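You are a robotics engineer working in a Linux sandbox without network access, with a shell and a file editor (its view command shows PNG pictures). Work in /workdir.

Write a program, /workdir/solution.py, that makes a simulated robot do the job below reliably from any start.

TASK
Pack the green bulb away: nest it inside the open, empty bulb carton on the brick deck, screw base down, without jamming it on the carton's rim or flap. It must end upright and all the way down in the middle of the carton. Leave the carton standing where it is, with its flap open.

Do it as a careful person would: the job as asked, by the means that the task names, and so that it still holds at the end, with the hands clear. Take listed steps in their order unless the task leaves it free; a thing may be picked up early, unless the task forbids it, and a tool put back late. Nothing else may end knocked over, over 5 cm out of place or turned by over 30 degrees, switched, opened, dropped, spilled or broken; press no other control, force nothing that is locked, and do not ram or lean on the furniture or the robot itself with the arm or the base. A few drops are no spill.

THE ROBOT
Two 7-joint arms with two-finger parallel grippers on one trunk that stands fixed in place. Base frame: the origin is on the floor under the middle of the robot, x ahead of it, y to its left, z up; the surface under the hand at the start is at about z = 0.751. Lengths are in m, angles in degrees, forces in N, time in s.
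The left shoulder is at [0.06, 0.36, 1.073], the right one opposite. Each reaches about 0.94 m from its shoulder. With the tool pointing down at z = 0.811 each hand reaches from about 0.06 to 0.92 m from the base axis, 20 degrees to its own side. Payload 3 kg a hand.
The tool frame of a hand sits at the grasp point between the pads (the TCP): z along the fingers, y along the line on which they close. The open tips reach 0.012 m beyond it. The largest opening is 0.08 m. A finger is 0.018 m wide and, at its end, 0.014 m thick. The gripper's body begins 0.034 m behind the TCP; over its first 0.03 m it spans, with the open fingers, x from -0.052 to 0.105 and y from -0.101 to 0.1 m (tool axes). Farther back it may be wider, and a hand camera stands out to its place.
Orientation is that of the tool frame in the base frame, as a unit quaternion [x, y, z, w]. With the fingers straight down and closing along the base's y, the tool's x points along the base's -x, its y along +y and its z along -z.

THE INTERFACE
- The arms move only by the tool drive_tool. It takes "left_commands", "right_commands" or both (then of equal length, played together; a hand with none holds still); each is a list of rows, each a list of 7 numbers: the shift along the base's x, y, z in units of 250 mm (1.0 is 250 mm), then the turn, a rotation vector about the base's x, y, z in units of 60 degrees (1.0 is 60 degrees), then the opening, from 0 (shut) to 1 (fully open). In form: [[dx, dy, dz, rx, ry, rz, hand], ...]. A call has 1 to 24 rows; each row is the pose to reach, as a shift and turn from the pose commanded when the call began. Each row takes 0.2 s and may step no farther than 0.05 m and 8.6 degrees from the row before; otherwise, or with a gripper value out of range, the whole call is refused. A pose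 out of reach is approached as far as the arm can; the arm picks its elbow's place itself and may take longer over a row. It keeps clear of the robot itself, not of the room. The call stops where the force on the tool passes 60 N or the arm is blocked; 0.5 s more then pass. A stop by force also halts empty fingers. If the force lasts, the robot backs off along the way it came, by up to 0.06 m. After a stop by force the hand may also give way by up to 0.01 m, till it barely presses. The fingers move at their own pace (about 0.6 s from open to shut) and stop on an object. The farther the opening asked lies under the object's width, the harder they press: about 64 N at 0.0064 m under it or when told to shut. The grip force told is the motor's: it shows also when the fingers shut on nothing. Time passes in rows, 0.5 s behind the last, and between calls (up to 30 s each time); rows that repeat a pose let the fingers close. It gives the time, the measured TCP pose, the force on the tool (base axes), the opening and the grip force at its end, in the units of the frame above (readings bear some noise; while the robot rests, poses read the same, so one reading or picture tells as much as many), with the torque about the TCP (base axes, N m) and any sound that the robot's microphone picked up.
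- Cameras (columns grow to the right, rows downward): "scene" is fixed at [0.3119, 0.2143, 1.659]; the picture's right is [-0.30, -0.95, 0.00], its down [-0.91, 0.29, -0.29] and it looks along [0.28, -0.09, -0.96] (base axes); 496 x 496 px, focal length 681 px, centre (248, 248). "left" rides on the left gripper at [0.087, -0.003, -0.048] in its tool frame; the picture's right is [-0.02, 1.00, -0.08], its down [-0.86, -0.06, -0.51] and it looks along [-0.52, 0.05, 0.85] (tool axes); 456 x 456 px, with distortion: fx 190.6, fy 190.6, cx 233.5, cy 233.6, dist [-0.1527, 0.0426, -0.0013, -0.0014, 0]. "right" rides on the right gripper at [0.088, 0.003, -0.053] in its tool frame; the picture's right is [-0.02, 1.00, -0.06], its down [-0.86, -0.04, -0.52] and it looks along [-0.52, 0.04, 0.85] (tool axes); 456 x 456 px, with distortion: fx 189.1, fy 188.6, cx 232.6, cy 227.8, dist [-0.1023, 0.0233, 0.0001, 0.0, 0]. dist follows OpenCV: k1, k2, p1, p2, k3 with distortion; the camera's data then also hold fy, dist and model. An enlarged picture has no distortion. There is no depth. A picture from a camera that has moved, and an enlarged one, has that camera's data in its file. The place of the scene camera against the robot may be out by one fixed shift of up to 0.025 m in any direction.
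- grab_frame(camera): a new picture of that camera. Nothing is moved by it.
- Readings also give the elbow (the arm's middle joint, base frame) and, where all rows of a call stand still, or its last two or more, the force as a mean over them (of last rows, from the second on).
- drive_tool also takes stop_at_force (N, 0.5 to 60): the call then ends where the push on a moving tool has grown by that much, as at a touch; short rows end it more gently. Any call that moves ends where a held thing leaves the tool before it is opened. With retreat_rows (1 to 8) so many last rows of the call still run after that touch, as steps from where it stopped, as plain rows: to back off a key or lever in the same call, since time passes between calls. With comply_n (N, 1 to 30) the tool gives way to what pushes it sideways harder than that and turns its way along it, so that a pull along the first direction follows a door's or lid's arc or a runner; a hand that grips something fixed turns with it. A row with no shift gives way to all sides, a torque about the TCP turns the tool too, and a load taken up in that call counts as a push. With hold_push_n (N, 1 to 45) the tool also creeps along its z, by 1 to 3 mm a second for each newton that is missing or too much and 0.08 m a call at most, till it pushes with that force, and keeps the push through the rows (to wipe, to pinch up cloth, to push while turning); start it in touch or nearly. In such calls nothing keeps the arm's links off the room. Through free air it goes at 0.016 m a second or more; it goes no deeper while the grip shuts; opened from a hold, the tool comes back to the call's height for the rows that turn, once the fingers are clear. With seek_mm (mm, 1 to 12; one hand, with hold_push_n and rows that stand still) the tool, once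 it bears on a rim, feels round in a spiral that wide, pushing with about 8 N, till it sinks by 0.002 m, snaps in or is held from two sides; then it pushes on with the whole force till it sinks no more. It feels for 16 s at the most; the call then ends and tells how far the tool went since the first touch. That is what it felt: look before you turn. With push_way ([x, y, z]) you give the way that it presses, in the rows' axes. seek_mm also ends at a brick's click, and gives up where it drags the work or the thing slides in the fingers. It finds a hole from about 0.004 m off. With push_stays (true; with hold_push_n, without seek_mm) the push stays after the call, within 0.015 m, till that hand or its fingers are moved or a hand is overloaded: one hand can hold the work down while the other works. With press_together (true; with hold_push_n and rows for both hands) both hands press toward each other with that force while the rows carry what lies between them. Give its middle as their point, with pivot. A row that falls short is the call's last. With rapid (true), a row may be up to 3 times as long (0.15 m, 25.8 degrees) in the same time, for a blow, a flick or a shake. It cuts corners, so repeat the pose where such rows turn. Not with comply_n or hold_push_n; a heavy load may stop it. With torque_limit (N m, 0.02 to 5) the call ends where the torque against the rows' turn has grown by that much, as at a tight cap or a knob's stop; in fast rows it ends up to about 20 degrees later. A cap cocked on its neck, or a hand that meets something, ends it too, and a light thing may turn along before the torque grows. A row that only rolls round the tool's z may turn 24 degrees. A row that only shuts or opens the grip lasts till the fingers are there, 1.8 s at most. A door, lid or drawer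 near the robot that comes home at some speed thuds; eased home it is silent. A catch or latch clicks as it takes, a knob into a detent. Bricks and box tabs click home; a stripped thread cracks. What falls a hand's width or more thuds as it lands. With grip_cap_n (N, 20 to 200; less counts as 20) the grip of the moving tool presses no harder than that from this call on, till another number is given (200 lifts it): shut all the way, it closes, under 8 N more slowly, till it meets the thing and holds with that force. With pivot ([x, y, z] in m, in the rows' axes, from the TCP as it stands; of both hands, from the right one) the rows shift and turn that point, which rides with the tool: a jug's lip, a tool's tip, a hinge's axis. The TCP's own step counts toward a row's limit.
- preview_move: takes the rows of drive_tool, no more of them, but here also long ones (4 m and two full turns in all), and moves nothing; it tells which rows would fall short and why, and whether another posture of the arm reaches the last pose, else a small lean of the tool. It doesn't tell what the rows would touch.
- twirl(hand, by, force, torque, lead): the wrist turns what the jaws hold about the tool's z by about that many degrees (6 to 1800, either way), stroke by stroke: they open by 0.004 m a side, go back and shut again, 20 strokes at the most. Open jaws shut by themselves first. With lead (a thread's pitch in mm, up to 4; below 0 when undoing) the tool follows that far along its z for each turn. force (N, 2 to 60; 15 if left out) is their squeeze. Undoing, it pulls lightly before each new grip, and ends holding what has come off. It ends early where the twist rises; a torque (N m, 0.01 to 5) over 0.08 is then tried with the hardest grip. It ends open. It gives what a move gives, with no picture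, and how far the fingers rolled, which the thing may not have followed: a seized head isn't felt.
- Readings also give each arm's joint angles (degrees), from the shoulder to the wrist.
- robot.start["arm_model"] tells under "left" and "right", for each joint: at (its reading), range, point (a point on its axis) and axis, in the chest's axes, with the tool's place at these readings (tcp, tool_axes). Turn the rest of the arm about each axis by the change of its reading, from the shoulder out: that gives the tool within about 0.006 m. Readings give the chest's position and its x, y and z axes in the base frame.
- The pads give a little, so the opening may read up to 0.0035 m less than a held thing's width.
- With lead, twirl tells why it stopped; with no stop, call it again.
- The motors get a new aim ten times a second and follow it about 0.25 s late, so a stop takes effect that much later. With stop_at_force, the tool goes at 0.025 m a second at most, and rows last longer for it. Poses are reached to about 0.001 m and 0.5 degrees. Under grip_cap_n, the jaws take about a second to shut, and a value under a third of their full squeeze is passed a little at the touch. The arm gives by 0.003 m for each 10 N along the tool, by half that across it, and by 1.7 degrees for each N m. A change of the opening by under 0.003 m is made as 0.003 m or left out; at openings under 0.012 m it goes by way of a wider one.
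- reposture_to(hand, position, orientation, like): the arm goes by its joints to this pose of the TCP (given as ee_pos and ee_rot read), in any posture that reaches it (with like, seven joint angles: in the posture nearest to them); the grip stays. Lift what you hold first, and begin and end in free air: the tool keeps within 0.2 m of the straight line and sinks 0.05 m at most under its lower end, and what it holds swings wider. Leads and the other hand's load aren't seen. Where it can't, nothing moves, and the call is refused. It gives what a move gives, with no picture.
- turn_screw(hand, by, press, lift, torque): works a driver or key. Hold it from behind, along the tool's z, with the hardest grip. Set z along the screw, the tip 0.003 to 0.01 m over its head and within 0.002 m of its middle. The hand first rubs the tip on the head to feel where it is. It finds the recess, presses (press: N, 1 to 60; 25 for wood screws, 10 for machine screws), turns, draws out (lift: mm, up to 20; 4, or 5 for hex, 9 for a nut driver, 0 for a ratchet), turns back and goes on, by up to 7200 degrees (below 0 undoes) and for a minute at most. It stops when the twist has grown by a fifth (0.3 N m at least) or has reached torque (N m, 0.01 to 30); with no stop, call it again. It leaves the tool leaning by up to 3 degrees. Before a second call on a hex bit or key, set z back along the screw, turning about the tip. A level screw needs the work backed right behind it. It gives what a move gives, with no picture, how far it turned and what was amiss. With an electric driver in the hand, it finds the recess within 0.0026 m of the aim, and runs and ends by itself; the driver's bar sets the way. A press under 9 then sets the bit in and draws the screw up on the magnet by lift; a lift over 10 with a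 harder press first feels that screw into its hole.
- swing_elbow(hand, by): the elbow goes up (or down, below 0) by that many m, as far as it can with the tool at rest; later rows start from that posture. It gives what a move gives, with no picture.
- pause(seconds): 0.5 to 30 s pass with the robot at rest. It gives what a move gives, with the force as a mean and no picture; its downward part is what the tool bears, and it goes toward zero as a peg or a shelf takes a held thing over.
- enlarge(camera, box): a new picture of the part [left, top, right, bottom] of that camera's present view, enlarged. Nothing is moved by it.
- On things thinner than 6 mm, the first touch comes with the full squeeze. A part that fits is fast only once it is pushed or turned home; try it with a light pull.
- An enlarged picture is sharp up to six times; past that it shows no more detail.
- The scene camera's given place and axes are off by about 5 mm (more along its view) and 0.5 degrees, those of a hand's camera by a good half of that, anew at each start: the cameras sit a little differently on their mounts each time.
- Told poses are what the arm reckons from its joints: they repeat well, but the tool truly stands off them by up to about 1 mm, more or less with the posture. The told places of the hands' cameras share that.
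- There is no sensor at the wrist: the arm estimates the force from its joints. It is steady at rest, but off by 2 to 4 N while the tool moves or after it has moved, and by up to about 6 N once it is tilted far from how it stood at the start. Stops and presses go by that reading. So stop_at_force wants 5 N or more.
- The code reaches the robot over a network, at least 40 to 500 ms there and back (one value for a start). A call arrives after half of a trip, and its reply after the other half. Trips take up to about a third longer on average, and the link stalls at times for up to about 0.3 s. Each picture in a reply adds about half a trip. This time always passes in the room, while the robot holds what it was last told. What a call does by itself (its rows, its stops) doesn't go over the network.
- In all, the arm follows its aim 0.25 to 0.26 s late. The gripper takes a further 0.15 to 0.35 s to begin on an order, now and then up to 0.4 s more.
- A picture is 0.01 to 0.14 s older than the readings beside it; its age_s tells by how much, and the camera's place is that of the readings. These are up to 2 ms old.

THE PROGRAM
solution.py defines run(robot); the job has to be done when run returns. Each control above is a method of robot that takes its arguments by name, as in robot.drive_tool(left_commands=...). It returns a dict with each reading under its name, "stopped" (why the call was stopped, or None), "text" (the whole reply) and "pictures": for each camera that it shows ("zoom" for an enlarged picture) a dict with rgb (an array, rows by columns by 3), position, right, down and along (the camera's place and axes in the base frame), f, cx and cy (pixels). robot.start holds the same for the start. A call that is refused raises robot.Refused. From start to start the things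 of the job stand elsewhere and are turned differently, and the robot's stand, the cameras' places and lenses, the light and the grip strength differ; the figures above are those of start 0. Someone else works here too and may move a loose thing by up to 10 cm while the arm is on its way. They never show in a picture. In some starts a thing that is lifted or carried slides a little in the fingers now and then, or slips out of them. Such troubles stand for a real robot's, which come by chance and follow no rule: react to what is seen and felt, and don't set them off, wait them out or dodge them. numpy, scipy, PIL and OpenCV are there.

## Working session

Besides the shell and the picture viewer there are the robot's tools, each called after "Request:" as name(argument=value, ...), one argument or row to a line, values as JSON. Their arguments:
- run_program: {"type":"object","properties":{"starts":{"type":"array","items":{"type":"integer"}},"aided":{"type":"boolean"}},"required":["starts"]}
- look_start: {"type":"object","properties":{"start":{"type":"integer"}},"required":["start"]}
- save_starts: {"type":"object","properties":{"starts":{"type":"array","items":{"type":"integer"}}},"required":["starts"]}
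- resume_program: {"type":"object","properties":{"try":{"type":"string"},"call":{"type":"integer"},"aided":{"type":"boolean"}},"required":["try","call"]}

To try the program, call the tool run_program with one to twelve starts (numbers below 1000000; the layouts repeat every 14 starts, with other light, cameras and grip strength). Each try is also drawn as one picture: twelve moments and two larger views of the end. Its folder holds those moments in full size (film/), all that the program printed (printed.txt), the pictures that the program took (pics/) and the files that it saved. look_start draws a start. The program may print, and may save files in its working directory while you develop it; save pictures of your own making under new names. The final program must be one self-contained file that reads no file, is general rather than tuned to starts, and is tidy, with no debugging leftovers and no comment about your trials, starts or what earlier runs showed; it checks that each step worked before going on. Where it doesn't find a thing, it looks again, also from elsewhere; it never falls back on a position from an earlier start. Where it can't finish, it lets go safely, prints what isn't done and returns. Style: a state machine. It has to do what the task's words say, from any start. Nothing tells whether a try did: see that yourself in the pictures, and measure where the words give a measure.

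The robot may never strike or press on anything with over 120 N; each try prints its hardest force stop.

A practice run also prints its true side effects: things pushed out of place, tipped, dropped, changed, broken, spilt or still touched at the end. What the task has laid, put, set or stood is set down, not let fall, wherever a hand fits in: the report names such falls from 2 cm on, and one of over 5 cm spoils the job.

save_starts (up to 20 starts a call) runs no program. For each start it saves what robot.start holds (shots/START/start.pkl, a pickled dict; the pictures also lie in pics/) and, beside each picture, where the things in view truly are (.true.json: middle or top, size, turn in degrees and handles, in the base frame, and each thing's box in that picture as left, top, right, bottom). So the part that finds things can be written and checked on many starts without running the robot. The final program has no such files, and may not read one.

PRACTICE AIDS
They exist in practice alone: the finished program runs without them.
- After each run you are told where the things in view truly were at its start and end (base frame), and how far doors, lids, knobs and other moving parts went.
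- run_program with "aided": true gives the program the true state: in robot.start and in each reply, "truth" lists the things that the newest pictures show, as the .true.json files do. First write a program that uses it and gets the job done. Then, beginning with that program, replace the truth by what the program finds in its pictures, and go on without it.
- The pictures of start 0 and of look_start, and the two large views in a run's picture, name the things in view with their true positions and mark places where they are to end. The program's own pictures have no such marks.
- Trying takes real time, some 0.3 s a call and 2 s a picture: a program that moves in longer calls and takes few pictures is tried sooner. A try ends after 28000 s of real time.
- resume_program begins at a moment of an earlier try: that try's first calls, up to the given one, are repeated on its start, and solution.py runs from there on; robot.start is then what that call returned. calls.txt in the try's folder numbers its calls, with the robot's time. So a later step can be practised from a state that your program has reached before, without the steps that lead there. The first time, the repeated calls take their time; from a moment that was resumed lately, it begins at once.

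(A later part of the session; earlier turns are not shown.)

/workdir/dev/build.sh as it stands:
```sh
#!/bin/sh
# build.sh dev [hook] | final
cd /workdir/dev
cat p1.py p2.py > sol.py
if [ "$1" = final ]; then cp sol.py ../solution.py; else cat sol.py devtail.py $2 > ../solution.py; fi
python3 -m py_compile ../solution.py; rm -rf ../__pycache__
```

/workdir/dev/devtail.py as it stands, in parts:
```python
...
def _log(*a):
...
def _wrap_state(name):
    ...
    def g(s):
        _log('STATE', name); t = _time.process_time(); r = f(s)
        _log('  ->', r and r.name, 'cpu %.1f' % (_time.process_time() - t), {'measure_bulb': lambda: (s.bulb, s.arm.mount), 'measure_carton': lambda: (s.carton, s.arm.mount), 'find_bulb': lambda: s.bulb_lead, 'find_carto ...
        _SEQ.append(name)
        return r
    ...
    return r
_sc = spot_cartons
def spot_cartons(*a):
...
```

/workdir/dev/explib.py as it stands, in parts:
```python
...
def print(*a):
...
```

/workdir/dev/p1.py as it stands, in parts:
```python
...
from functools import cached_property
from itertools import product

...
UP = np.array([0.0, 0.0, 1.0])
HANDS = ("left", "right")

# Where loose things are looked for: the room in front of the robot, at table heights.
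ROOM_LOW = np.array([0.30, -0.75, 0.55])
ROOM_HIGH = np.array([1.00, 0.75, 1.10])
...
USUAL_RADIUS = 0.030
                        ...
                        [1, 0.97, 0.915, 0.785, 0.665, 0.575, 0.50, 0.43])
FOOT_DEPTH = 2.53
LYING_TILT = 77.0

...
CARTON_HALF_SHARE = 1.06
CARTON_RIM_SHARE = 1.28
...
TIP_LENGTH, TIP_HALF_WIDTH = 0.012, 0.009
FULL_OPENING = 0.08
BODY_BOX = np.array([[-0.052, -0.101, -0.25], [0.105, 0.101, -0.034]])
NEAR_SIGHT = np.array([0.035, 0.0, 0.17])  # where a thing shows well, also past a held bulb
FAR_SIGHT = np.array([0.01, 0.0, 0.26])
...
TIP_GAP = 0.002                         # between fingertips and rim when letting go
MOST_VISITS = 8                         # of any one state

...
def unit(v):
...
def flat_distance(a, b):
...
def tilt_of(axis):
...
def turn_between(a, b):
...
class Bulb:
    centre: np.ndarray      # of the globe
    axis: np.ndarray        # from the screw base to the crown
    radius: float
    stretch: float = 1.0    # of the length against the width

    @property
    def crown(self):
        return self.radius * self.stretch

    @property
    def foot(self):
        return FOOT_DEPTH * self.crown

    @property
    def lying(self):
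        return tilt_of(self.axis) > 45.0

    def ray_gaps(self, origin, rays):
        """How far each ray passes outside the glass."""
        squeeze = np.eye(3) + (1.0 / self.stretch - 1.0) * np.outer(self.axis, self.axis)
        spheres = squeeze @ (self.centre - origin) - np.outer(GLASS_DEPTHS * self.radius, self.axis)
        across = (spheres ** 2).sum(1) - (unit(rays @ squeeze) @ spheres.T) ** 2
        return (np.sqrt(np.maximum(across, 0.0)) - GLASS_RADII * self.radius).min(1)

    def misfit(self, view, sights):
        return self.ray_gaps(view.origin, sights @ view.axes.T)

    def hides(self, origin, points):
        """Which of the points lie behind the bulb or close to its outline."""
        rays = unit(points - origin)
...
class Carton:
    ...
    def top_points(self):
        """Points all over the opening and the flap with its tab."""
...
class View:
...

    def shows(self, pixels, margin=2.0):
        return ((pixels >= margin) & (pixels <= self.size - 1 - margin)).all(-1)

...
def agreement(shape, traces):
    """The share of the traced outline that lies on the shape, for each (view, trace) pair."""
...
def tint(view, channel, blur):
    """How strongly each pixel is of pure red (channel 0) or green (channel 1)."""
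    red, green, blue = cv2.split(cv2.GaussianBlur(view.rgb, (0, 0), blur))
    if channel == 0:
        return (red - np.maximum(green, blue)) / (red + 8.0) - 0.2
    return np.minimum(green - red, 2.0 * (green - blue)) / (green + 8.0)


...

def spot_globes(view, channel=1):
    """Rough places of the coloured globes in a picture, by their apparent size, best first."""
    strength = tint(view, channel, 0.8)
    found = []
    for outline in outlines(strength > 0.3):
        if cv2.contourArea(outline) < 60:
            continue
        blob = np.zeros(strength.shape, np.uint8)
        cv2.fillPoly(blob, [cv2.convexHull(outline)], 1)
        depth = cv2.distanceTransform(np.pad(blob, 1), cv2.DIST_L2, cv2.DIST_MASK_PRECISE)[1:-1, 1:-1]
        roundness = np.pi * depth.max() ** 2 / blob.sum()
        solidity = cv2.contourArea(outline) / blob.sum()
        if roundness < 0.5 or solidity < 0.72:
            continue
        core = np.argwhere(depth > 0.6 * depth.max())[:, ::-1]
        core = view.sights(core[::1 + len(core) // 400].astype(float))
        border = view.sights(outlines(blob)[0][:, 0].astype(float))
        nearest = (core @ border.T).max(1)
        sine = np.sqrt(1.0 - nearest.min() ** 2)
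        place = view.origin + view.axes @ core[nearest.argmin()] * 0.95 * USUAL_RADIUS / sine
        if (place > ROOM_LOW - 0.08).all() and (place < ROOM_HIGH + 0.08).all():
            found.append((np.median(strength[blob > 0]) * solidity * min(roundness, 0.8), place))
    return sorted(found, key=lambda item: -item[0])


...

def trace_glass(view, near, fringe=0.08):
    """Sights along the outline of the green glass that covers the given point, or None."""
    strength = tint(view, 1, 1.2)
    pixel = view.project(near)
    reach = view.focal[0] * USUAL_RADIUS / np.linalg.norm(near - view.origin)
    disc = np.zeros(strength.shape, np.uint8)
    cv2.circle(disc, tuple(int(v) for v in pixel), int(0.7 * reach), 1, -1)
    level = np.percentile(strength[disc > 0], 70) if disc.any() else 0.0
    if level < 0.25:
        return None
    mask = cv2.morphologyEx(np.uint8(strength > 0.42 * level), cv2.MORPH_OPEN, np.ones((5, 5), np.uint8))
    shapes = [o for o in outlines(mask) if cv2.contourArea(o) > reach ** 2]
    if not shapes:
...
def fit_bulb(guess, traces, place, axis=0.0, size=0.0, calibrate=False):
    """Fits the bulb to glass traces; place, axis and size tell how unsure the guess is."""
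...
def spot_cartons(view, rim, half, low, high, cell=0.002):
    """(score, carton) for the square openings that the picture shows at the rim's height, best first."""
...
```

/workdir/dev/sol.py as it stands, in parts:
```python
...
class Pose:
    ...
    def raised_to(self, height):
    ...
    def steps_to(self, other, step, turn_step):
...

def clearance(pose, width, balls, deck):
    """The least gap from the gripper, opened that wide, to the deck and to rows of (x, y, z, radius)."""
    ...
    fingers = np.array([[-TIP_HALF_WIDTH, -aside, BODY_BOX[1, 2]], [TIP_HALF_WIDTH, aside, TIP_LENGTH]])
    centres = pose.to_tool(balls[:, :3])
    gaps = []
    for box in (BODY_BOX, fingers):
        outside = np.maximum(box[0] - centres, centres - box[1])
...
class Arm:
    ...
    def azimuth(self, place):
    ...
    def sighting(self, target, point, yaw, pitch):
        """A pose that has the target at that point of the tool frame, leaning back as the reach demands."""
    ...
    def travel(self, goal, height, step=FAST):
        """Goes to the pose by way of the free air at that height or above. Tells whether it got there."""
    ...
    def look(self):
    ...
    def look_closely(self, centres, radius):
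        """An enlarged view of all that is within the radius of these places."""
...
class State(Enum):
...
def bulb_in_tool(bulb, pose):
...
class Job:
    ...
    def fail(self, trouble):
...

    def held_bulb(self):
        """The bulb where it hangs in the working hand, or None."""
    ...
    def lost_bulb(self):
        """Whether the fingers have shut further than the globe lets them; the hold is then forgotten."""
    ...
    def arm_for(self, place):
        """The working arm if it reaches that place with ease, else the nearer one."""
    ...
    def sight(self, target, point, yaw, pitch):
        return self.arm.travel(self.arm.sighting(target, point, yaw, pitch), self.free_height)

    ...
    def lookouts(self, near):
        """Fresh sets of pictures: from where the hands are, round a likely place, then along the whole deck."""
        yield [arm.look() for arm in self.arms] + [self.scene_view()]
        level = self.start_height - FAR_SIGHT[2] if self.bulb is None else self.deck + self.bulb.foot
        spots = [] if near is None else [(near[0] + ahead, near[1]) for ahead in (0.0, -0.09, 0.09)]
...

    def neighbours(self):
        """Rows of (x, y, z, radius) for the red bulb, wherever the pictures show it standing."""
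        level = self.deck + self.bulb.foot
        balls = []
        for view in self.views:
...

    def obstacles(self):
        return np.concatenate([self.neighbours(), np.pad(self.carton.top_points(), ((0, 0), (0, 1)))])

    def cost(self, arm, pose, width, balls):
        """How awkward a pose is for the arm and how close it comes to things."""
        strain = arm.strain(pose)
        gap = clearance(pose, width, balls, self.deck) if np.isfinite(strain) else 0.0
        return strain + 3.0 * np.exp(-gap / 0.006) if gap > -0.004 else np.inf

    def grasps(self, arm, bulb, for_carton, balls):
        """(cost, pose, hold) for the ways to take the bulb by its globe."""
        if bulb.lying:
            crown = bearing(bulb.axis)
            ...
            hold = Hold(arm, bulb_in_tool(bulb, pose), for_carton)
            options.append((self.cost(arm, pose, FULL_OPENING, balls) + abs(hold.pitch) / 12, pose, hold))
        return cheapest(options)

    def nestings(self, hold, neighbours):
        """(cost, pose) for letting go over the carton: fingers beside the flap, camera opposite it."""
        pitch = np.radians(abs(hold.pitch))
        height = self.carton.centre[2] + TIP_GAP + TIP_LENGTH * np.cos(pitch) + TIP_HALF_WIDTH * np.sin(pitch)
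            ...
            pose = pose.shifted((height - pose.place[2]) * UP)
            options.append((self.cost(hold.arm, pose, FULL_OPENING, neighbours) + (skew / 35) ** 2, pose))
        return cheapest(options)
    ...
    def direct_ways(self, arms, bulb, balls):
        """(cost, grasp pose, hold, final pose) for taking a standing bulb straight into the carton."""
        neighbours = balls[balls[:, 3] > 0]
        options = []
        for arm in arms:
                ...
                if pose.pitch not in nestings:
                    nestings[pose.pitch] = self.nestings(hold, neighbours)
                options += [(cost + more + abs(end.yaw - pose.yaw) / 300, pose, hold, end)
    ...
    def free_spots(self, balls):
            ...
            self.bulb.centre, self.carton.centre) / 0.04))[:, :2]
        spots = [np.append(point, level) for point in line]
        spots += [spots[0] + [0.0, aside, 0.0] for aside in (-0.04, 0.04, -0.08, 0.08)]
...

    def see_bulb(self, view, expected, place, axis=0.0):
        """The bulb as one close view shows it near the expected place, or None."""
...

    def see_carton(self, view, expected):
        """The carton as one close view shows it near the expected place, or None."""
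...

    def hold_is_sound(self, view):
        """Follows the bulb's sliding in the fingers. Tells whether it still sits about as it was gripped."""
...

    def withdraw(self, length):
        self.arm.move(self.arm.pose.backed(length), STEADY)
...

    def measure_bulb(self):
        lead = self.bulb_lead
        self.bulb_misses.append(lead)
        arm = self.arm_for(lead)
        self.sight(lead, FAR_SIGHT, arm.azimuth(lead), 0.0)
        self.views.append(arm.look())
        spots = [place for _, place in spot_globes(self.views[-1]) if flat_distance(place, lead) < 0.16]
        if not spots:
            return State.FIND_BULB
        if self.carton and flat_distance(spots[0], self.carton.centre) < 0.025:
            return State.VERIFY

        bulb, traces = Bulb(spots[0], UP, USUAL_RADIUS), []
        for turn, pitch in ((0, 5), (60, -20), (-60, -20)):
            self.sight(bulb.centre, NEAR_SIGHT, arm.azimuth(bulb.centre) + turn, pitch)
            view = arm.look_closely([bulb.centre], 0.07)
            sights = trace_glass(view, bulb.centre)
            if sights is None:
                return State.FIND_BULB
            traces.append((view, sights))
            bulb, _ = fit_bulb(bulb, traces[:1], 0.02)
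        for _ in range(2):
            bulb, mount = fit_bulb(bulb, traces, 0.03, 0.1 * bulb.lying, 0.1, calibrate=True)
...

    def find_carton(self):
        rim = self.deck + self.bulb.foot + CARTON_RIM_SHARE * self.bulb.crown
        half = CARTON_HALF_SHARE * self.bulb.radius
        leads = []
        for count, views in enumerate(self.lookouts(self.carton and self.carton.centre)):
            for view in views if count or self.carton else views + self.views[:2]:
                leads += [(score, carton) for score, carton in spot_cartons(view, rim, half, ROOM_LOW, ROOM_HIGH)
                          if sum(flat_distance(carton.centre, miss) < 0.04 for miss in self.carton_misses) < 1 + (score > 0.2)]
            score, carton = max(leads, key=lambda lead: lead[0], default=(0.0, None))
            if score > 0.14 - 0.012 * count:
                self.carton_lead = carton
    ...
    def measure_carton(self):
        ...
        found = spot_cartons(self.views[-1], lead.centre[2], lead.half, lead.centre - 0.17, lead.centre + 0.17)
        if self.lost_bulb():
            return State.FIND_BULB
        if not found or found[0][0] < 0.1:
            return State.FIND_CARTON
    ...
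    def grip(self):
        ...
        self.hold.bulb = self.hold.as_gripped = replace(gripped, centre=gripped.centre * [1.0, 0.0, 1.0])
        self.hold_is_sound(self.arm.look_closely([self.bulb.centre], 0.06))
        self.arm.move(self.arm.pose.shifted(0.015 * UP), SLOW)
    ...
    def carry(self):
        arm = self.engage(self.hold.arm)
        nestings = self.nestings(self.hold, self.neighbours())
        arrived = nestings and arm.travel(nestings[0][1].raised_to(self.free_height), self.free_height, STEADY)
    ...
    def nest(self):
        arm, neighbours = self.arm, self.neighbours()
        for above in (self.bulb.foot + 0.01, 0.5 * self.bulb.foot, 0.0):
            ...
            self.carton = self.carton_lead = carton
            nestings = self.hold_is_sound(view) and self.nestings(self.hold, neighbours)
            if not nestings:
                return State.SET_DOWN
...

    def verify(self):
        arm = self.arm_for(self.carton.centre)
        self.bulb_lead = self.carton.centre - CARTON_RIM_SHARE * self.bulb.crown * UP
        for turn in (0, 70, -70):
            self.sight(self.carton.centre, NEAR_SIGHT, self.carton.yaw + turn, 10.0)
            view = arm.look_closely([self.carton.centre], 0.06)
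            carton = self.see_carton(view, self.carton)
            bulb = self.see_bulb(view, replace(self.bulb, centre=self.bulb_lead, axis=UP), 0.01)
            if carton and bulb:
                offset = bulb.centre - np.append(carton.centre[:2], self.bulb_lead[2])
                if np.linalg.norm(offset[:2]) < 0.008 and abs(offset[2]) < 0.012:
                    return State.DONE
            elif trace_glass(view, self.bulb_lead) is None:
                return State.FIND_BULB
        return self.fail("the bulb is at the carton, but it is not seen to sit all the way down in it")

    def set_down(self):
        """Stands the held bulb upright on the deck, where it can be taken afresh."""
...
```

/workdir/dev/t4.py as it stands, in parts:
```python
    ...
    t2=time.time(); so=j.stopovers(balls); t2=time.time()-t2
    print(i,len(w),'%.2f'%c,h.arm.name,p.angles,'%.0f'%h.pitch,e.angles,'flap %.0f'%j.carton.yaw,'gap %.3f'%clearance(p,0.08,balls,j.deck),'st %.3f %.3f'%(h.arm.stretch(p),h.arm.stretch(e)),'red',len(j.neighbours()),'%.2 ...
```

```bash
cd /workdir/dev; python3 - <<'EOF'
def rep(s,a,b):
    assert s.count(a)==1,(s.count(a),a); return s.replace(a,b)
def between(s,a,b,new):
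    i=s.index(a); j=s.index(b,i); return s[:i]+new+s[j:]
s=open('p1.py').read()
s=rep(s,"from itertools import product","from itertools import chain, product")
s=rep(s,'''    def shows(self, pixels''','''    def at_level(self, point, level):
        """Where the line of sight through the point comes down to that height."""
        ray = unit(point - self.origin)
        return self.origin + ray * (level - self.origin[2]) / min(ray[2], -0.01)

    def shows(self, pixels''')
open('p1.py','w').write(s)

s=open('p2.py').read()
s=between(s,'    def neighbours(self):','    def cost(self','''    def obstacles(self):
        """Rows of (x, y, z, radius) for the carton's top and, wherever steep pictures show it, the red bulb."""
        balls = [[*point, 0.0] for point in self.carton.top_points()]
        for view in self.views:
            for _, rough in spot_globes(view, RED):
                place = view.at_level(rough, self.globe_level)
                if (tilt_of(unit(view.origin - rough)) < 60.0 and np.linalg.norm(place - rough) < 0.1
                        and flat_distance(place, self.bulb.centre) > 1.6 * self.bulb.radius):
                    balls.append([*place, self.bulb.radius])
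        return np.array(balls)

''')
s=between(s,'''    @property
    def free_height''','    def held_bulb','''    @property
    def globe_level(self):
        return self.deck + self.bulb.foot

    @property
    def rim_level(self):
        return self.globe_level + CARTON_RIM_SHARE * self.bulb.crown

    @property
    def free_height(self):
        """The height at which the working hand, with what it holds, passes over everything on the deck."""
        if self.bulb is None:
            return self.start_height if self.bulb_lead is None else self.bulb_lead[2] + 0.15
        flap_top = self.rim_level + 1.3 * self.bulb.radius
        return flap_top + 0.03 + (self.bulb.foot if self.held_bulb() else 0.015)

''')
s=rep(s,'''        return self.arm.travel(self.arm.sighting(target, point, yaw, pitch), self.free_height)''',
'''        self.arm.travel(self.arm.sighting(target, point, yaw, pitch).raised_to(self.free_height), self.free_height)''')
s=rep(s,"if self.bulb is None else self.deck + self.bulb.foot","if self.bulb is None else self.globe_level")
s=rep(s,'''        level = self.deck + self.bulb.foot
        line =''','''        line =''')
s=rep(s,"np.append(point, level)","np.append(point, self.globe_level)")
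s=rep(s,'''    def nestings(self, hold, neighbours):
        """(cost, pose) for letting go over the carton: fingers beside the flap, camera opposite it."""
''','''    def nestings(self, hold, balls):
        """(cost, pose) for letting go over the carton: fingers beside the flap, camera opposite it."""
        if abs(hold.pitch) > 30.0:
            return []
        beyond_rim = balls[flat_distance(balls[:, :3], self.carton.centre) > 1.9 * self.carton.half]
''')
s=rep(s,"self.cost(hold.arm, pose, FULL_OPENING, neighbours)","self.cost(hold.arm, pose, beyond_rim)")
s=s.replace("pose, FULL_OPENING, balls)","pose, balls)")
s=rep(s,"def cost(self, arm, pose, width, balls)","def cost(self, arm, pose, balls)")
s=rep(s,"clearance(pose, width, balls, self.deck)","clearance(pose, balls, self.deck)")
s=between(s,'def clearance(','    centres = pose.to_tool','''def clearance(pose, balls, deck):
    """The least gap from the open gripper to the deck and to rows of (x, y, z, radius)."""
''')
s=rep(s,"for box in (BODY_BOX, fingers):","for box in (BODY_BOX, FINGERS_BOX):")
s=rep(s,'''        neighbours = balls[balls[:, 3] > 0]
''','')
s=rep(s,"nestings[pose.pitch] = self.nestings(hold, neighbours)","nestings[pose.pitch] = self.nestings(hold, balls)")
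s=between(s,'    def see_bulb(','    def see_carton','''    def see_bulb(self, view, expected, place, fringe=GLASS_FRINGE):
        """The bulb as one close view shows it near the expected place, or None."""
        traces = [(view, trace_glass(view, expected.centre, fringe))]
        if traces[0][1] is None:
            return None
        bulb, _ = fit_bulb(expected, traces, place)
        return bulb if agreement(bulb, traces).min() > 0.3 else None

''')
s=between(s,'    def hold_is_sound(','    def withdraw','''    def follow_hold(self, view):
        """Notes how far the bulb has slid and swung in the fingers since the first look at it there."""
        hold, pose = self.hold, self.arm.pose
        seen = self.see_bulb(view, self.held_bulb(), 0.003)
        if seen is None:
            return
        hinge = pose.turn.apply([0.0, 1.0, 0.0])
        seen.axis = Rotation.from_rotvec(np.radians(swing_about(hinge, view, seen)) * hinge).apply(seen.axis)
        seen = bulb_in_tool(seen, pose)
        hold.first_look = hold.first_look or seen
        slide = seen.centre - hold.first_look.centre
        swing = turn_between(hold.first_look.axis, seen.axis)
        hold.bulb = replace(hold.as_gripped, centre=hold.as_gripped.centre + slide * (abs(slide) > SLIDE_NOISE))
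        if np.degrees(swing.magnitude()) > SWING_NOISE:
            hold.bulb.axis = swing.apply(hold.bulb.axis)

''')
s=between(s,'    def measure_bulb(','        for _ in range(2):','''    def measure_bulb(self):
        self.bulb_misses.append(self.bulb_lead)
        arm = self.arm_for(self.bulb_lead)
        self.sight(self.bulb_lead, FAR_SIGHT, arm.azimuth(self.bulb_lead), 0.0)
        wide = arm.look()
        self.views.append(wide)
        spots = [place for _, place in spot_globes(wide) if flat_distance(place, self.bulb_lead) < 0.16]
        if not spots:
            return State.FIND_BULB
        if self.carton and flat_distance(wide.at_level(spots[0], self.globe_level), self.carton.centre) < 0.025:
            return State.VERIFY

        bulb, traces = Bulb(spots[0], UP, USUAL_RADIUS), []
        for point, turn, pitch in ((FAR_SIGHT, 0, 0), (NEAR_SIGHT, 0, 5), (NEAR_SIGHT, 60, -20), (NEAR_SIGHT, -60, -20)):
            self.sight(bulb.centre, point, arm.azimuth(bulb.centre) + turn, pitch)
            view = arm.look_closely([bulb.centre], 0.07)
            traces.append((view, trace_glass(view, bulb.centre)))
            if traces[-1][1] is None:
                return State.FIND_BULB
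            bulb, _ = fit_bulb(bulb, traces[-1:], 0.02)
            self.bulb_lead = bulb.centre
''')
s=between(s,'    def find_carton(','            score, carton = max(leads','''    def find_carton(self):
        half = CARTON_HALF_SHARE * self.bulb.radius
        at_hand = [] if self.carton_misses else [self.views]
        leads = []
        for count, views in enumerate(chain(at_hand, self.lookouts(self.carton and self.carton.centre))):
            for view in views:
                for score, carton in spot_cartons(view, self.rim_level, half, ROOM_LOW, ROOM_HIGH):
                    misses = sum(flat_distance(carton.centre, miss) < 0.04 for miss in self.carton_misses)
                    leads.append((score / 2 ** misses, carton))
''')
s=rep(s,"self.nestings(self.hold, self.neighbours())","self.nestings(self.hold, self.obstacles())")
s=rep(s,"self.hold_is_sound(self.arm.look_closely","self.follow_hold(self.arm.look_closely")
s=rep(s,"arm, neighbours = self.arm, self.neighbours()","arm, balls = self.arm, self.obstacles()")
s=rep(s,"            nestings = self.hold_is_sound(view) and self.nestings(self.hold, neighbours)\n","            self.follow_hold(view)\n            nestings = self.nestings(self.hold, balls)\n")
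s=rep(s,'''            if self.lost_bulb():
                return State.FIND_BULB
            if arm.pose.steps_to(goal, 0.005''','''            if self.lost_bulb():
                return State.VERIFY
            if arm.pose.steps_to(goal, 0.005''')
s=between(s,'    def verify(self):','    def set_down','''    def verify(self):
        arm = self.arm_for(self.carton.centre)
        self.bulb_lead = np.append(self.carton.centre[:2], self.globe_level)
        for turn in (0, 70, -70):
            self.sight(self.carton.centre, NEAR_SIGHT, self.carton.yaw + turn, 10.0)
            view = arm.look_closely([self.carton.centre], 0.06)
            if trace_glass(view, self.bulb_lead) is None:
                return State.FIND_BULB
            carton = self.see_carton(view, self.carton)
            bulb = self.see_bulb(view, replace(self.bulb, centre=self.bulb_lead, axis=UP), 0.01, 2.2 * GLASS_FRINGE)
            if (carton and bulb and flat_distance(bulb.centre, carton.centre) < 0.008
                    and abs(bulb.centre[2] - self.globe_level - 0.002) < 0.01):
                return State.DONE
        return self.fail("it is not seen to sit all the way down in the middle of the carton")

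''')
open('p2.py','w').write(s)

s=open('p1.py').read()
s=rep(s,"def trace_glass(view, near, fringe=0.08)","def trace_glass(view, near, fringe=GLASS_FRINGE)")
s=rep(s,"FOOT_DEPTH = 2.53\n","GLASS_FRINGE = 0.08\nFOOT_DEPTH = 2.53\n")
s=rep(s,'''HANDS = ("left", "right")
''','''HANDS = ("left", "right")
RED, GREEN = 0, 1
''')
s=s.replace("channel=1)","channel=GREEN)").replace("tint(view, 1, 1.2)","tint(view, GREEN, 1.2)").replace("if channel == 0:","if channel == RED:").replace("of pure red (channel 0) or green (channel 1).","of pure red or of pure green.")
s=rep(s,"NEAR_SIGHT = ","FINGERS_BOX = np.array([[-TIP_HALF_WIDTH, -0.056, -0.034], [TIP_HALF_WIDTH, 0.056, TIP_LENGTH]])\nNEAR_SIGHT = ")
s=rep(s,"MOST_VISITS = ","SLIDE_NOISE = [0.0025, np.inf, 0.004]   # smaller changes of the held bulb cannot be told from noise\nSWING_NOISE = 3.5\nMOST_VISITS = ")
open('p1.py','w').write(s)

s=open('devtail.py').read()
s=rep(s,"clearance(s.grasp[0], 0.08, s.obstacles(), s.deck), s.neighbours().round(3).tolist())","clearance(s.grasp[0], s.obstacles(), s.deck), s.obstacles()[98:].round(3).tolist())")
s=rep(s,"_sc = spot_cartons","""_sw = swing_about
def swing_about(*a):
    r = _sw(*a); _log('      swing', r); return r
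_sc = spot_cartons""")
open('devtail.py','w').write(s)
EOF
./build.sh dev; sed -i 's/clearance(p,0.08,balls/clearance(p,balls/; s/len(j.neighbours())/len(balls)-98/' t4.py; python3 t4.py | cut -c1-110; python3 -m pyflakes sol.py 2>/dev/null
```

```text
0 481 0.68 left [60.  0.  0.] 0 [13.  0.  0.] flap 13 gap 0.021 st 0.491 0.452 red 1 0.04s 5 0.1s
1 56 2.52 right [150.   0.   0.] 0 [229.   0.   0.] flap -101 gap 0.013 st 0.600 0.673 red 2 0.03s 9 0.2s
2 396 0.56 left [15.  0.  0.] 0 [56.  0.  0.] flap 71 gap 0.041 st 0.546 0.562 red 1 0.05s 7 0.2s
3 285 0.41 left [-15.   0.   0.] 0 [-16.   0.   0.] flap -16 gap 0.048 st 0.689 0.654 red 1 0.04s 8 0.2s
4 455 0.11 left [-15.   0.   0.] 0 [-16.   0.   0.] flap -16 gap 0.070 st 0.663 0.625 red 1 0.04s 12 0.3s
5 324 0.44 left [15.  0.  0.] 0 [-73.   0.   0.] flap -73 gap 0.038 st 0.609 0.651 red 3 0.04s 6 0.2s
6 800 0.23 left [-165.    0.    0.] 0 [-172.    0.    0.] flap -172 gap 0.072 st 0.462 0.669 red 1 0.04s 9 0.2
7 24 2.43 left [-195.   10.    0.] 10 [-202.   10.    0.] flap 143 gap 0.062 st 0.689 0.648 red 0 0.04s 13 0.3
8 207 0.83 right [90.  0.  0.] 0 [-1.  0.  0.] flap -1 gap 0.011 st 0.617 0.655 red 3 0.04s 3 0.1s
9 591 0.04 right [30.  0.  0.] 0 [29.  0.  0.] flap 29 gap 0.034 st 0.631 0.519 red 1 0.04s 8 0.2s
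10 195 0.40 right [0. 0. 0.] 0 [94.  0.  0.] flap 94 gap 0.031 st 0.561 0.651 red 1 0.04s 6 0.2s
11 375 0.48 left [45.  0.  0.] 0 [17.  0.  0.] flap 17 gap 0.017 st 0.588 0.599 red 1 0.04s 3 0.1s
12 380 0.06 right [30.  0.  0.] 0 [31.  0.  0.] flap 31 gap 0.056 st 0.649 0.643 red 2 0.03s 9 0.2s
13 500 0.09 right [-15.   0.   0.] 0 [-21.   0.   0.] flap -21 gap 0.069 st 0.524 0.617 red 0 0.04s 9 0.2s
```

Request:
run_program(
  starts=[30,32,33,34,35,37,38,40,41,43],
)

```text
start 30: the program ran to its end; ended at 78 s after 46 calls; force stops 0; side effects: none; picture: runs/007_start30/film.png
truly, at the start (base frame, m): green bulb middle [0.628, 0.079, 0.822], turned -76.0 degrees; light bulb box middle [0.701, 0.253, 0.826], turned -19.0 degrees; bulb box lid middle [0.722, 0.314, 0.9], turned to 150.0 degrees (shut 0.0, open 150.0); red bulb middle [0.677, -0.206, 0.822], turned -84.0 degrees; test clamp lid middle [0.567, 0.61, 0.807], turned to -0.0 degrees (shut 0.0, open 100.0)
truly, at the end (base frame, m): green bulb middle [0.701, 0.253, 0.824], turned -19.0 degrees; light bulb box middle [0.701, 0.253, 0.826], turned -19.0 degrees; bulb box lid middle [0.722, 0.314, 0.9], turned to 150.0 degrees (shut 0.0, open 150.0); taped-off cord end middle [0.932, 0.125, 0.774], turned -119.0 degrees; test clamp lid middle [0.567, 0.61, 0.807], turned to -0.0 degrees (shut 0.0, open 100.0); thin blue wire middle [1.056, 0.245, 0.778]; long red wire middle [1.046, 0.173, 0.782]; bright blue wire middle [1.078, 0.249, 0.78]
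truly, parts that move: bulb box lid turns from 0 (shut) to 150 (open) degrees: 150 at the start, 150 to 150 on the way, 150 at the end; test clamp lid turns from 0 (shut) to 100 (open) degrees: -0 at the start, -0 to -0 on the way, -0 at the end
Done: the green bulb is down in the middle of the carton.
FB MB FC MC P A G C N R V 77.5

start 32: the program ran to its end; ended at 80 s after 47 calls; force stops 0; side effects: none; picture: runs/007_start32/film.png
truly, at the start (base frame, m): green bulb middle [0.58, -0.178, 0.77], turned -12.0 degrees; light bulb box middle [0.741, 0.151, 0.774], turned -106.0 degrees; bulb box lid middle [0.796, 0.135, 0.844], turned to 150.0 degrees (shut 0.0, open 150.0); red bulb middle [0.639, -0.39, 0.77], turned -89.0 degrees; test clamp lid middle [0.608, 0.431, 0.756], turned to -0.0 degrees (shut 0.0, open 100.0); blackened bulb middle [0.61, 0.533, 0.806], turned -89.0 degrees
truly, at the end (base frame, m): green bulb middle [0.743, 0.15, 0.772], turned -13.0 degrees; light bulb box middle [0.741, 0.151, 0.774], turned -106.0 degrees; bulb box lid middle [0.796, 0.135, 0.844], turned to 150.0 degrees (shut 0.0, open 150.0); taped-off cord end middle [0.878, -0.038, 0.726], turned -117.0 degrees; thin blue wire middle [1.01, 0.069, 0.729]; long red wire middle [0.992, 0.008, 0.732]; bright blue wire middle [1.024, 0.072, 0.73]; short blue wire middle [1.035, 0.053, 0.734]; pale red wire middle [1.036, 0.057, 0.728]; ribbed cream lamp holder middle [1.078, 0.07, 0.738], turned 165.0 degrees; white lamp holder middle [1.086, 0.212, 0.747], turned -90.0 degrees; looped blue wire middle [1.048, 0.015, 0.723]; looped red wire middle [1.073, 0.047, 0.735]; lighter key middle [1.078, 0.161, 0.726], slid to -0.0 (shut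 0.0, open 0.004); test clamp lid middle [0.608, 0.431, 0.756], turned to -0.0 degrees (shut 0.0, open 100.0); long blue wire middle [1.097, 0.085, 0.726]
truly, parts that move: bulb box lid turns from 0 (shut) to 150 (open) degrees: 150 at the start, 150 to 150 on the way, 150 at the end; test clamp lid turns from 0 (shut) to 100 (open) degrees: -0 at the start, -0 to -0 on the way, -0 at the end; breaker switch turns from -28 (shut) to 28 (open) degrees: -28 at the start, -28 to -28 on the way, -28 at the end; lighter key slides from 0 (shut) to 4 (open) mm: -0 at the start, -0 to -0 on the way, -0 at the end
Done: the green bulb is down in the middle of the carton.
FB MB FC MC P A G C N R V 79.3

start 33: the program ran to its end; ended at 67 s after 46 calls; force stops 0; side effects: none; picture: runs/007_start33/film.png
truly, at the start (base frame, m): green bulb middle [0.571, -0.112, 0.797], turned -173.0 degrees; light bulb box middle [0.682, -0.039, 0.801], turned -163.0 degrees; bulb box lid middle [0.702, -0.102, 0.874], turned to 150.0 degrees (shut 0.0, open 150.0); red bulb middle [0.699, -0.269, 0.797], turned -85.0 degrees
truly, at the end (base frame, m): green bulb middle [0.681, -0.039, 0.799], turned 107.0 degrees; light bulb box middle [0.682, -0.039, 0.801], turned -163.0 degrees; bulb box lid middle [0.702, -0.102, 0.874], turned to 150.0 degrees (shut 0.0, open 150.0); red bulb middle [0.699, -0.269, 0.797], turned -85.0 degrees; test clamp lid middle [0.604, 0.555, 0.782], turned to -0.0 degrees (shut 0.0, open 100.0); taped-off cord end middle [0.938, 0.048, 0.749], turned 137.0 degrees
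truly, parts that move: bulb box lid turns from 0 (shut) to 150 (open) degrees: 150 at the start, 150 to 150 on the way, 150 at the end; test clamp lid turns from 0 (shut) to 100 (open) degrees: -0 at the start, -0 to -0 on the way, -0 at the end
Done: the green bulb is down in the middle of the carton.
FB MB FC MC P A G C N R V 66.8

start 34: the program ran to its end; ended at 80 s after 48 calls; force stops 0; side effects: none; picture: runs/007_start34/film.png
truly, at the start (base frame, m): green bulb middle [0.557, 0.126, 0.811], turned -175.0 degrees; light bulb box middle [0.632, -0.136, 0.815], turned 98.0 degrees; bulb box lid middle [0.568, -0.145, 0.888], turned to 150.0 degrees (shut 0.0, open 150.0); red bulb middle [0.549, -0.301, 0.811], turned -90.0 degrees
truly, at the end (base frame, m): green bulb middle [0.632, -0.135, 0.813], turned 166.0 degrees; light bulb box middle [0.632, -0.136, 0.815], turned 98.0 degrees; bulb box lid middle [0.568, -0.145, 0.888], turned to 150.0 degrees (shut 0.0, open 150.0); red bulb middle [0.549, -0.301, 0.811], turned -90.0 degrees
truly, parts that move: bulb box lid turns from 0 (shut) to 150 (open) degrees: 150 at the start, 150 to 150 on the way, 150 at the end; test clamp lid turns from 0 (shut) to 100 (open) degrees: -0 at the start, -0 to -0 on the way, -0 at the end
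Done: the green bulb is down in the middle of the carton.
FB MB FC MC P A G C N R V 79.3

start 35: the program ran to its end; ended at 81 s after 48 calls; force stops 0; side effects: none; picture: runs/007_start35/film.png
truly, at the start (base frame, m): green bulb middle [0.563, -0.247, 0.693], turned 34.0 degrees; light bulb box middle [0.787, 0.139, 0.696], turned 53.0 degrees; bulb box lid middle [0.741, 0.175, 0.76], turned to 150.0 degrees (shut 0.0, open 150.0); red bulb middle [0.601, -0.397, 0.693], turned -96.0 degrees; test clamp lid middle [0.675, 0.416, 0.679], turned to -0.0 degrees (shut 0.0, open 100.0)
truly, at the end (base frame, m): green bulb middle [0.785, 0.141, 0.695], turned 26.0 degrees; light bulb box middle [0.787, 0.139, 0.696], turned 53.0 degrees; bulb box lid middle [0.741, 0.175, 0.76], turned to 150.0 degrees (shut 0.0, open 150.0); test clamp lid middle [0.675, 0.416, 0.679], turned to -0.0 degrees (shut 0.0, open 100.0); red bulb middle [0.601, -0.397, 0.693], turned -96.0 degrees; taped-off cord end middle [0.902, -0.079, 0.651], turned -132.0 degrees; blackened bulb middle [0.691, 0.518, 0.725], turned -96.0 degrees; thin blue wire middle [1.032, -0.001, 0.655]; long red wire middle [1.007, -0.06, 0.658]; bright blue wire middle [1.046, 0.0, 0.657]; red holder tail middle [0.566, -0.796, 0.652]; short blue wire middle [1.054, -0.021, 0.66]
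truly, parts that move: bulb box lid turns from 0 (shut) to 150 (open) degrees: 150 at the start, 150 to 150 on the way, 150 at the end; test clamp lid turns from 0 (shut) to 100 (open) degrees: -0 at the start, -0 to -0 on the way, -0 at the end; breaker switch turns from -28 (shut) to 28 (open) degrees: -28 at the start, -28 to -28 on the way, -28 at the end; lighter key slides from 0 (shut) to 4 (open) mm: -0 at the start, -0 to -0 on the way, -0 at the end
Done: the green bulb is down in the middle of the carton.
FB MB FC MC P A G C N R V 80.4

start 37: the program ran to its end; ended at 77 s after 46 calls; force stops 0; side effects: none; picture: runs/007_start37/film.png
truly, at the start (base frame, m): green bulb middle [0.662, 0.017, 0.729], turned 85.0 degrees; light bulb box middle [0.638, -0.188, 0.733], turned -61.0 degrees; bulb box lid middle [0.689, -0.16, 0.798], turned to 150.0 degrees (shut 0.0, open 150.0); red bulb middle [0.665, -0.382, 0.729], turned -90.0 degrees; test clamp lid middle [0.651, 0.448, 0.716], turned to -0.0 degrees (shut 0.0, open 100.0)
truly, at the end (base frame, m): green bulb middle [0.638, -0.188, 0.731], turned 84.0 degrees; light bulb box middle [0.638, -0.188, 0.733], turned -61.0 degrees; bulb box lid middle [0.689, -0.16, 0.798], turned to 150.0 degrees (shut 0.0, open 150.0); red bulb middle [0.665, -0.382, 0.729], turned -90.0 degrees; blackened bulb middle [0.655, 0.55, 0.763], turned -90.0 degrees; breaker switch middle [0.65, 0.709, 0.745], turned to -28.0 degrees (shut -28.0, open 28.0); test clamp lid middle [0.651, 0.448, 0.716], turned to -0.0 degrees (shut 0.0, open 100.0); white banner offcut middle [0.975, -0.379, 0.683], its own corners [[0.816, -0.106, 0.683], [1.041, -0.669, 0.683], [1.091, -0.649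, 0.683], [0.986, -0.177, 0.685]], 100% lying open
truly, parts that move: bulb box lid turns from 0 (shut) to 150 (open) degrees: 150 at the start, 150 to 150 on the way, 150 at the end; test clamp lid turns from 0 (shut) to 100 (open) degrees: -0 at the start, -0 to -0 on the way, -0 at the end; breaker switch turns from -28 (shut) to 28 (open) degrees: -28 at the start, -28 to -28 on the way, -28 at the end
Done: the green bulb is down in the middle of the carton.
FB MB FC MC P A G C N R V 76.5

start 38: the program ran to its end; ended at 84 s after 46 calls; force stops 0; side effects: none; picture: runs/007_start38/film.png
truly, at the start (base frame, m): green bulb middle [0.612, -0.02, 0.801], turned -47.0 degrees; light bulb box middle [0.733, -0.054, 0.805], turned 4.0 degrees; bulb box lid middle [0.729, 0.004, 0.876], turned to 150.0 degrees (shut 0.0, open 150.0); red bulb middle [0.715, -0.323, 0.801], turned -93.0 degrees; test clamp lid middle [0.703, 0.368, 0.786], turned to -0.0 degrees (shut 0.0, open 100.0); blackened bulb middle [0.713, 0.47, 0.838], turned -93.0 degrees
truly, at the end (base frame, m): green bulb middle [0.731, -0.055, 0.803], turned 29.0 degrees; light bulb box middle [0.733, -0.054, 0.805], turned 4.0 degrees; bulb box lid middle [0.728, 0.004, 0.876], turned to 150.0 degrees (shut 0.0, open 150.0); taped-off cord end middle [0.92, -0.129, 0.754], turned -45.0 degrees; red bulb middle [0.715, -0.323, 0.801], turned -93.0 degrees; blackened bulb middle [0.713, 0.47, 0.838], turned -93.0 degrees; breaker switch middle [0.716, 0.629, 0.818], turned to -28.0 degrees (shut -28.0, open 28.0); long red wire middle [1.051, -0.081, 0.762]; test clamp lid middle [0.703, 0.368, 0.786], turned to -0.0 degrees (shut 0.0, open 100.0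); thin blue wire middle [1.078, -0.024, 0.758]
truly, parts that move: bulb box lid turns from 0 (shut) to 150 (open) degrees: 150 at the start, 150 to 150 on the way, 150 at the end; test clamp lid turns from 0 (shut) to 100 (open) degrees: -0 at the start, -0 to -0 on the way, -0 at the end; breaker switch turns from -28 (shut) to 28 (open) degrees: -28 at the start, -28 to -28 on the way, -28 at the end
Done: the green bulb is down in the middle of the carton.
FB MB FC MC P A G C N R V 83.3

start 40: the program ran to its end; ended at 70 s after 47 calls; force stops 0; side effects: none; picture: runs/007_start40/film.png
truly, at the start (base frame, m): green bulb middle [0.773, -0.175, 0.809], turned 80.0 degrees; light bulb box middle [0.655, 0.064, 0.813], turned -59.0 degrees; bulb box lid middle [0.712, 0.098, 0.888], turned to 150.0 degrees (shut 0.0, open 150.0); red bulb middle [0.675, -0.36, 0.809], turned -93.0 degrees; test clamp lid middle [0.695, 0.534, 0.794], turned to -0.0 degrees (shut 0.0, open 100.0)
truly, at the end (base frame, m): green bulb middle [0.656, 0.063, 0.811], turned 79.0 degrees; light bulb box middle [0.655, 0.063, 0.813], turned -58.0 degrees; bulb box lid middle [0.712, 0.098, 0.888], turned to 150.0 degrees (shut 0.0, open 150.0); blackened bulb middle [0.705, 0.652, 0.847], turned -93.0 degrees; taped-off cord end middle [0.958, -0.016, 0.76], turned 100.0 degrees; test clamp lid middle [0.695, 0.534, 0.794], turned to -0.0 degrees (shut 0.0, open 100.0)
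truly, parts that move: bulb box lid turns from 0 (shut) to 150 (open) degrees: 150 at the start, 150 to 150 on the way, 150 at the end; test clamp lid turns from 0 (shut) to 100 (open) degrees: -0 at the start, -0 to -0 on the way, -0 at the end
Done: the green bulb is down in the middle of the carton.
FB MB FC MC P A G C N R V 70.2

start 41: the program ran to its end; ended at 70 s after 46 calls; force stops 0; side effects: none; picture: runs/007_start41/film.png
truly, at the start (base frame, m): green bulb middle [0.666, -0.336, 0.756], turned 77.0 degrees; light bulb box middle [0.714, -0.1, 0.76], turned -111.0 degrees; red bulb middle [0.629, -0.482, 0.756], turned -96.0 degrees
truly, at the end (base frame, m): green bulb middle [0.715, -0.098, 0.758], turned 71.0 degrees; light bulb box middle [0.714, -0.1, 0.76], turned -111.0 degrees; bulb box lid middle [0.768, -0.12, 0.829], turned to 150.0 degrees (shut 0.0, open 150.0); taped-off cord end middle [0.916, -0.166, 0.711], turned -109.0 degrees; long red wire middle [1.029, -0.14, 0.718]; thin blue wire middle [1.054, -0.082, 0.716]; short blue wire end middle [1.006, -0.297, 0.709], turned -44.0 degrees; bright blue wire middle [1.069, -0.081, 0.717]; short blue wire middle [1.077, -0.101, 0.721]; pale red wire middle [1.079, -0.098, 0.715]; looped blue wire middle [1.082, -0.142, 0.71]; taped brown cord middle [1.071, -0.244, 0.712]; looped red wire middle [1.114, -0.112, 0.722]; red bulb middle [0.629, -0.482, 0.756], turned -96.0 degrees; ribbed cream lamp holder middle [1.122, -0.09, 0.725], turned 157.0 degrees; blackened bulb middle [0.718, 0.429, 0.792], turned -96.0 degrees
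truly, parts that move: bulb box lid turns from 0 (shut) to 150 (open) degrees: 150 at the start, 150 to 150 on the way, 150 at the end; test clamp lid turns from 0 (shut) to 100 (open) degrees: -0 at the start, -0 to -0 on the way, -0 at the end
Done: the green bulb is down in the middle of the carton.
FB MB FC MC P A G C N R V 70.0

start 43: the program ran to its end; ended at 74 s after 47 calls; force stops 0; side effects: none; picture: runs/007_start43/film.png
truly, at the start (base frame, m): green bulb middle [0.743, -0.281, 0.827], turned -46.0 degrees; light bulb box middle [0.643, 0.127, 0.831], turned 169.0 degrees; bulb box lid middle [0.63, 0.062, 0.906], turned to 150.0 degrees (shut 0.0, open 150.0); red bulb middle [0.717, -0.383, 0.827], turned -85.0 degrees
truly, at the end (base frame, m): green bulb middle [0.644, 0.128, 0.829], turned 33.0 degrees; light bulb box middle [0.643, 0.127, 0.831], turned 169.0 degrees; bulb box lid middle [0.63, 0.062, 0.906], turned to 150.0 degrees (shut 0.0, open 150.0); blackened bulb middle [0.61, 0.695, 0.865], turned -85.0 degrees; test clamp lid middle [0.615, 0.577, 0.811], turned to -0.0 degrees (shut 0.0, open 100.0)
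truly, parts that move: bulb box lid turns from 0 (shut) to 150 (open) degrees: 150 at the start, 150 to 150 on the way, 150 at the end; test clamp lid turns from 0 (shut) to 100 (open) degrees: -0 at the start, -0 to -0 on the way, -0 at the end
Done: the green bulb is down in the middle of the carton.
FB MB FC MC P A G C N R V 74.2
```

View /workdir/runs/007_start35/film.png

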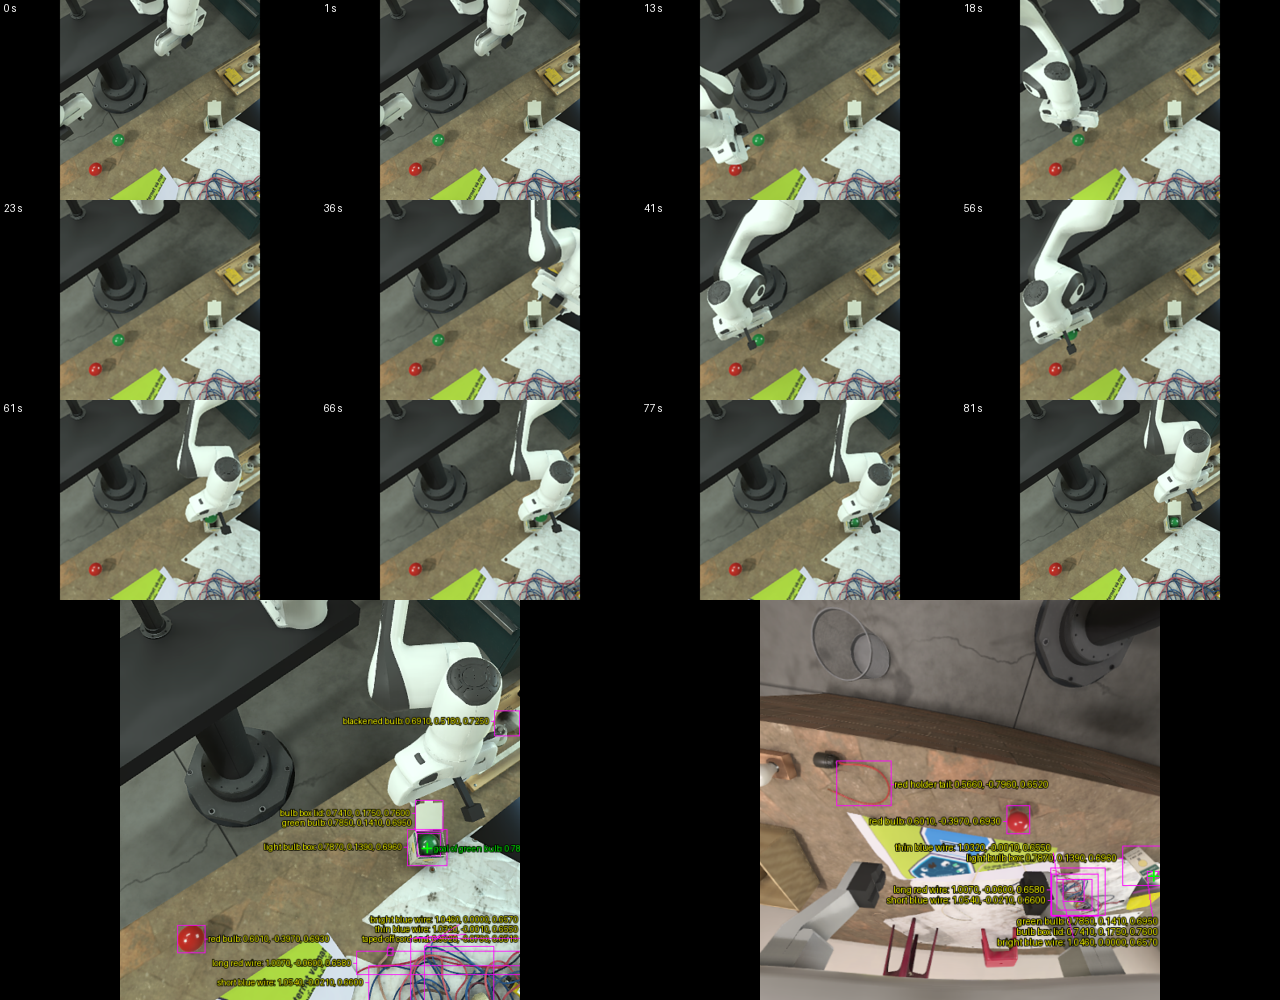

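```bash
cd /workdir; cat > dev/margins.py <<'EOF'
import re,sys,glob,numpy as np
for f in sorted(sum((glob.glob(f'/workdir/runs/{a}*/log.txt') for a in sys.argv[1:]),[])):
    S={}; cur=None
    for l in open(f):
        m=re.search(r'STATE (\w+)',l)
        if m: cur=m.group(1)
        S.setdefault(cur,[]).append(l)
    def fits(st,kind): return [(np.array(m.group(1).split(),float),np.array(m.group(2).split(),float)) for l in S.get(st,[]) for m in [re.search(r'fit %s d \[(.*?)\] q \[(.*?)\]'%kind,l)] if m]
    sc=lambda st:[float(m.group(1)) for l in S.get(st,[]) for m in [re.search(r'cartons \[\(([\d.]+)',l)] if m]
    t=open(f).read()
    try:
        ap=fits('approach','Bulb'); ih=fits('grip','Bulb')+fits('nest','Bulb'); nc=fits('nest','Carton'); vb=fits('verify','Bulb')
        print(f.split('/')[-2],'bq %.2f'%fits('measure_bulb','Bulb')[-1][1].min(),'find %.2f/%d conf %.2f'%(max(sc('find_carton')),len(sc('find_carton')),sc('measure_carton')[0]),'cq %.2f'%fits('measure_carton','Carton')[-1][1].min(),
          'app xy %.1f z %.1f q %.2f'%(max(np.hypot(*d[:2]) for d,q in ap),max(abs(d[2]) for d,q in ap),min(q[0] for d,q in ap)),'hand q %.2f'%min(q[0] for d,q in ih),'sw',[int(float(x)) for x in re.findall(r'swing (\S+)',t)],
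          'nest %.1f q %.2f'%(max(np.hypot(*d[:2]) for d,q in nc),min(q[0] for d,q in nc)),'ver',vb[-1][0],vb[-1][1],'EXTRA'*('EXTRA' in t))
    except Exception as e: print(f,e)
EOF
python3 dev/margins.py 007
```

```text
007_start30 bq 0.94 find 0.45/4 conf 0.36 cq 1.00 app xy 1.3 z 2.1 q 0.62 hand q 0.48 sw [1, 3, 3, 2] nest 0.4 q 1.00 ver [ 0.5 -0.5  5.5] [1.] 
007_start32 bq 0.89 find 0.34/4 conf 0.34 cq 1.00 app xy 1.4 z 1.8 q 0.81 hand q 0.53 sw [3, 4, 4, 1] nest 0.6 q 0.70 ver [-1.1  0.8  7.9] [0.94] 
007_start33 bq 0.93 find 0.40/4 conf 0.39 cq 1.00 app xy 2.1 z 6.4 q 0.49 hand q 0.44 sw [1, 2, 2, 2] nest 0.7 q 1.00 ver [-0.6 -0.3  2.7] [0.69] 
007_start34 bq 0.89 find 0.50/4 conf 0.43 cq 1.00 app xy 0.5 z 1.7 q 0.92 hand q 0.72 sw [3, 3, 3, 2] nest 0.6 q 1.00 ver [-0.8  0.2  5.2] [0.92] 
007_start35 bq 0.90 find 0.44/4 conf 0.38 cq 1.00 app xy 4.4 z 3.8 q 0.78 hand q 0.66 sw [2, 2, 2, 1] nest 5.8 q 1.00 ver [-2.3  1.7  0.9] [0.99] 
007_start37 bq 0.88 find 0.53/4 conf 0.47 cq 1.00 app xy 0.8 z 2.6 q 0.68 hand q 0.52 sw [4, 4, 5, 3] nest 0.5 q 1.00 ver [-0.2  0.   6.1] [0.98] 
007_start38 bq 0.84 find 0.48/4 conf 0.46 cq 0.86 app xy 0.4 z 1.9 q 0.67 hand q 0.51 sw [2, 4, 4, 2] nest 0.4 q 1.00 ver [-2.9 -0.7  6.6] [0.73] 
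007_start40 bq 0.99 find 0.52/4 conf 0.54 cq 1.00 app xy 0.8 z 1.1 q 0.66 hand q 0.47 sw [3, 3, 3, 2] nest 0.6 q 1.00 ver [-0.4 -1.4  4. ] [0.86] 
007_start41 bq 0.91 find 0.50/4 conf 0.42 cq 1.00 app xy 1.7 z 2.3 q 0.77 hand q 0.59 sw [4, 4, 4, 2] nest 0.8 q 0.67 ver [-0.7  1.8  4.5] [0.97] 
007_start43 bq 0.91 find 0.42/4 conf 0.51 cq 1.00 app xy 1.3 z 6.5 q 0.50 hand q 0.57 sw [3, 2, 2, 2] nest 0.7 q 1.00 ver [-0.4 -0.1  2.8] [0.68] 
```

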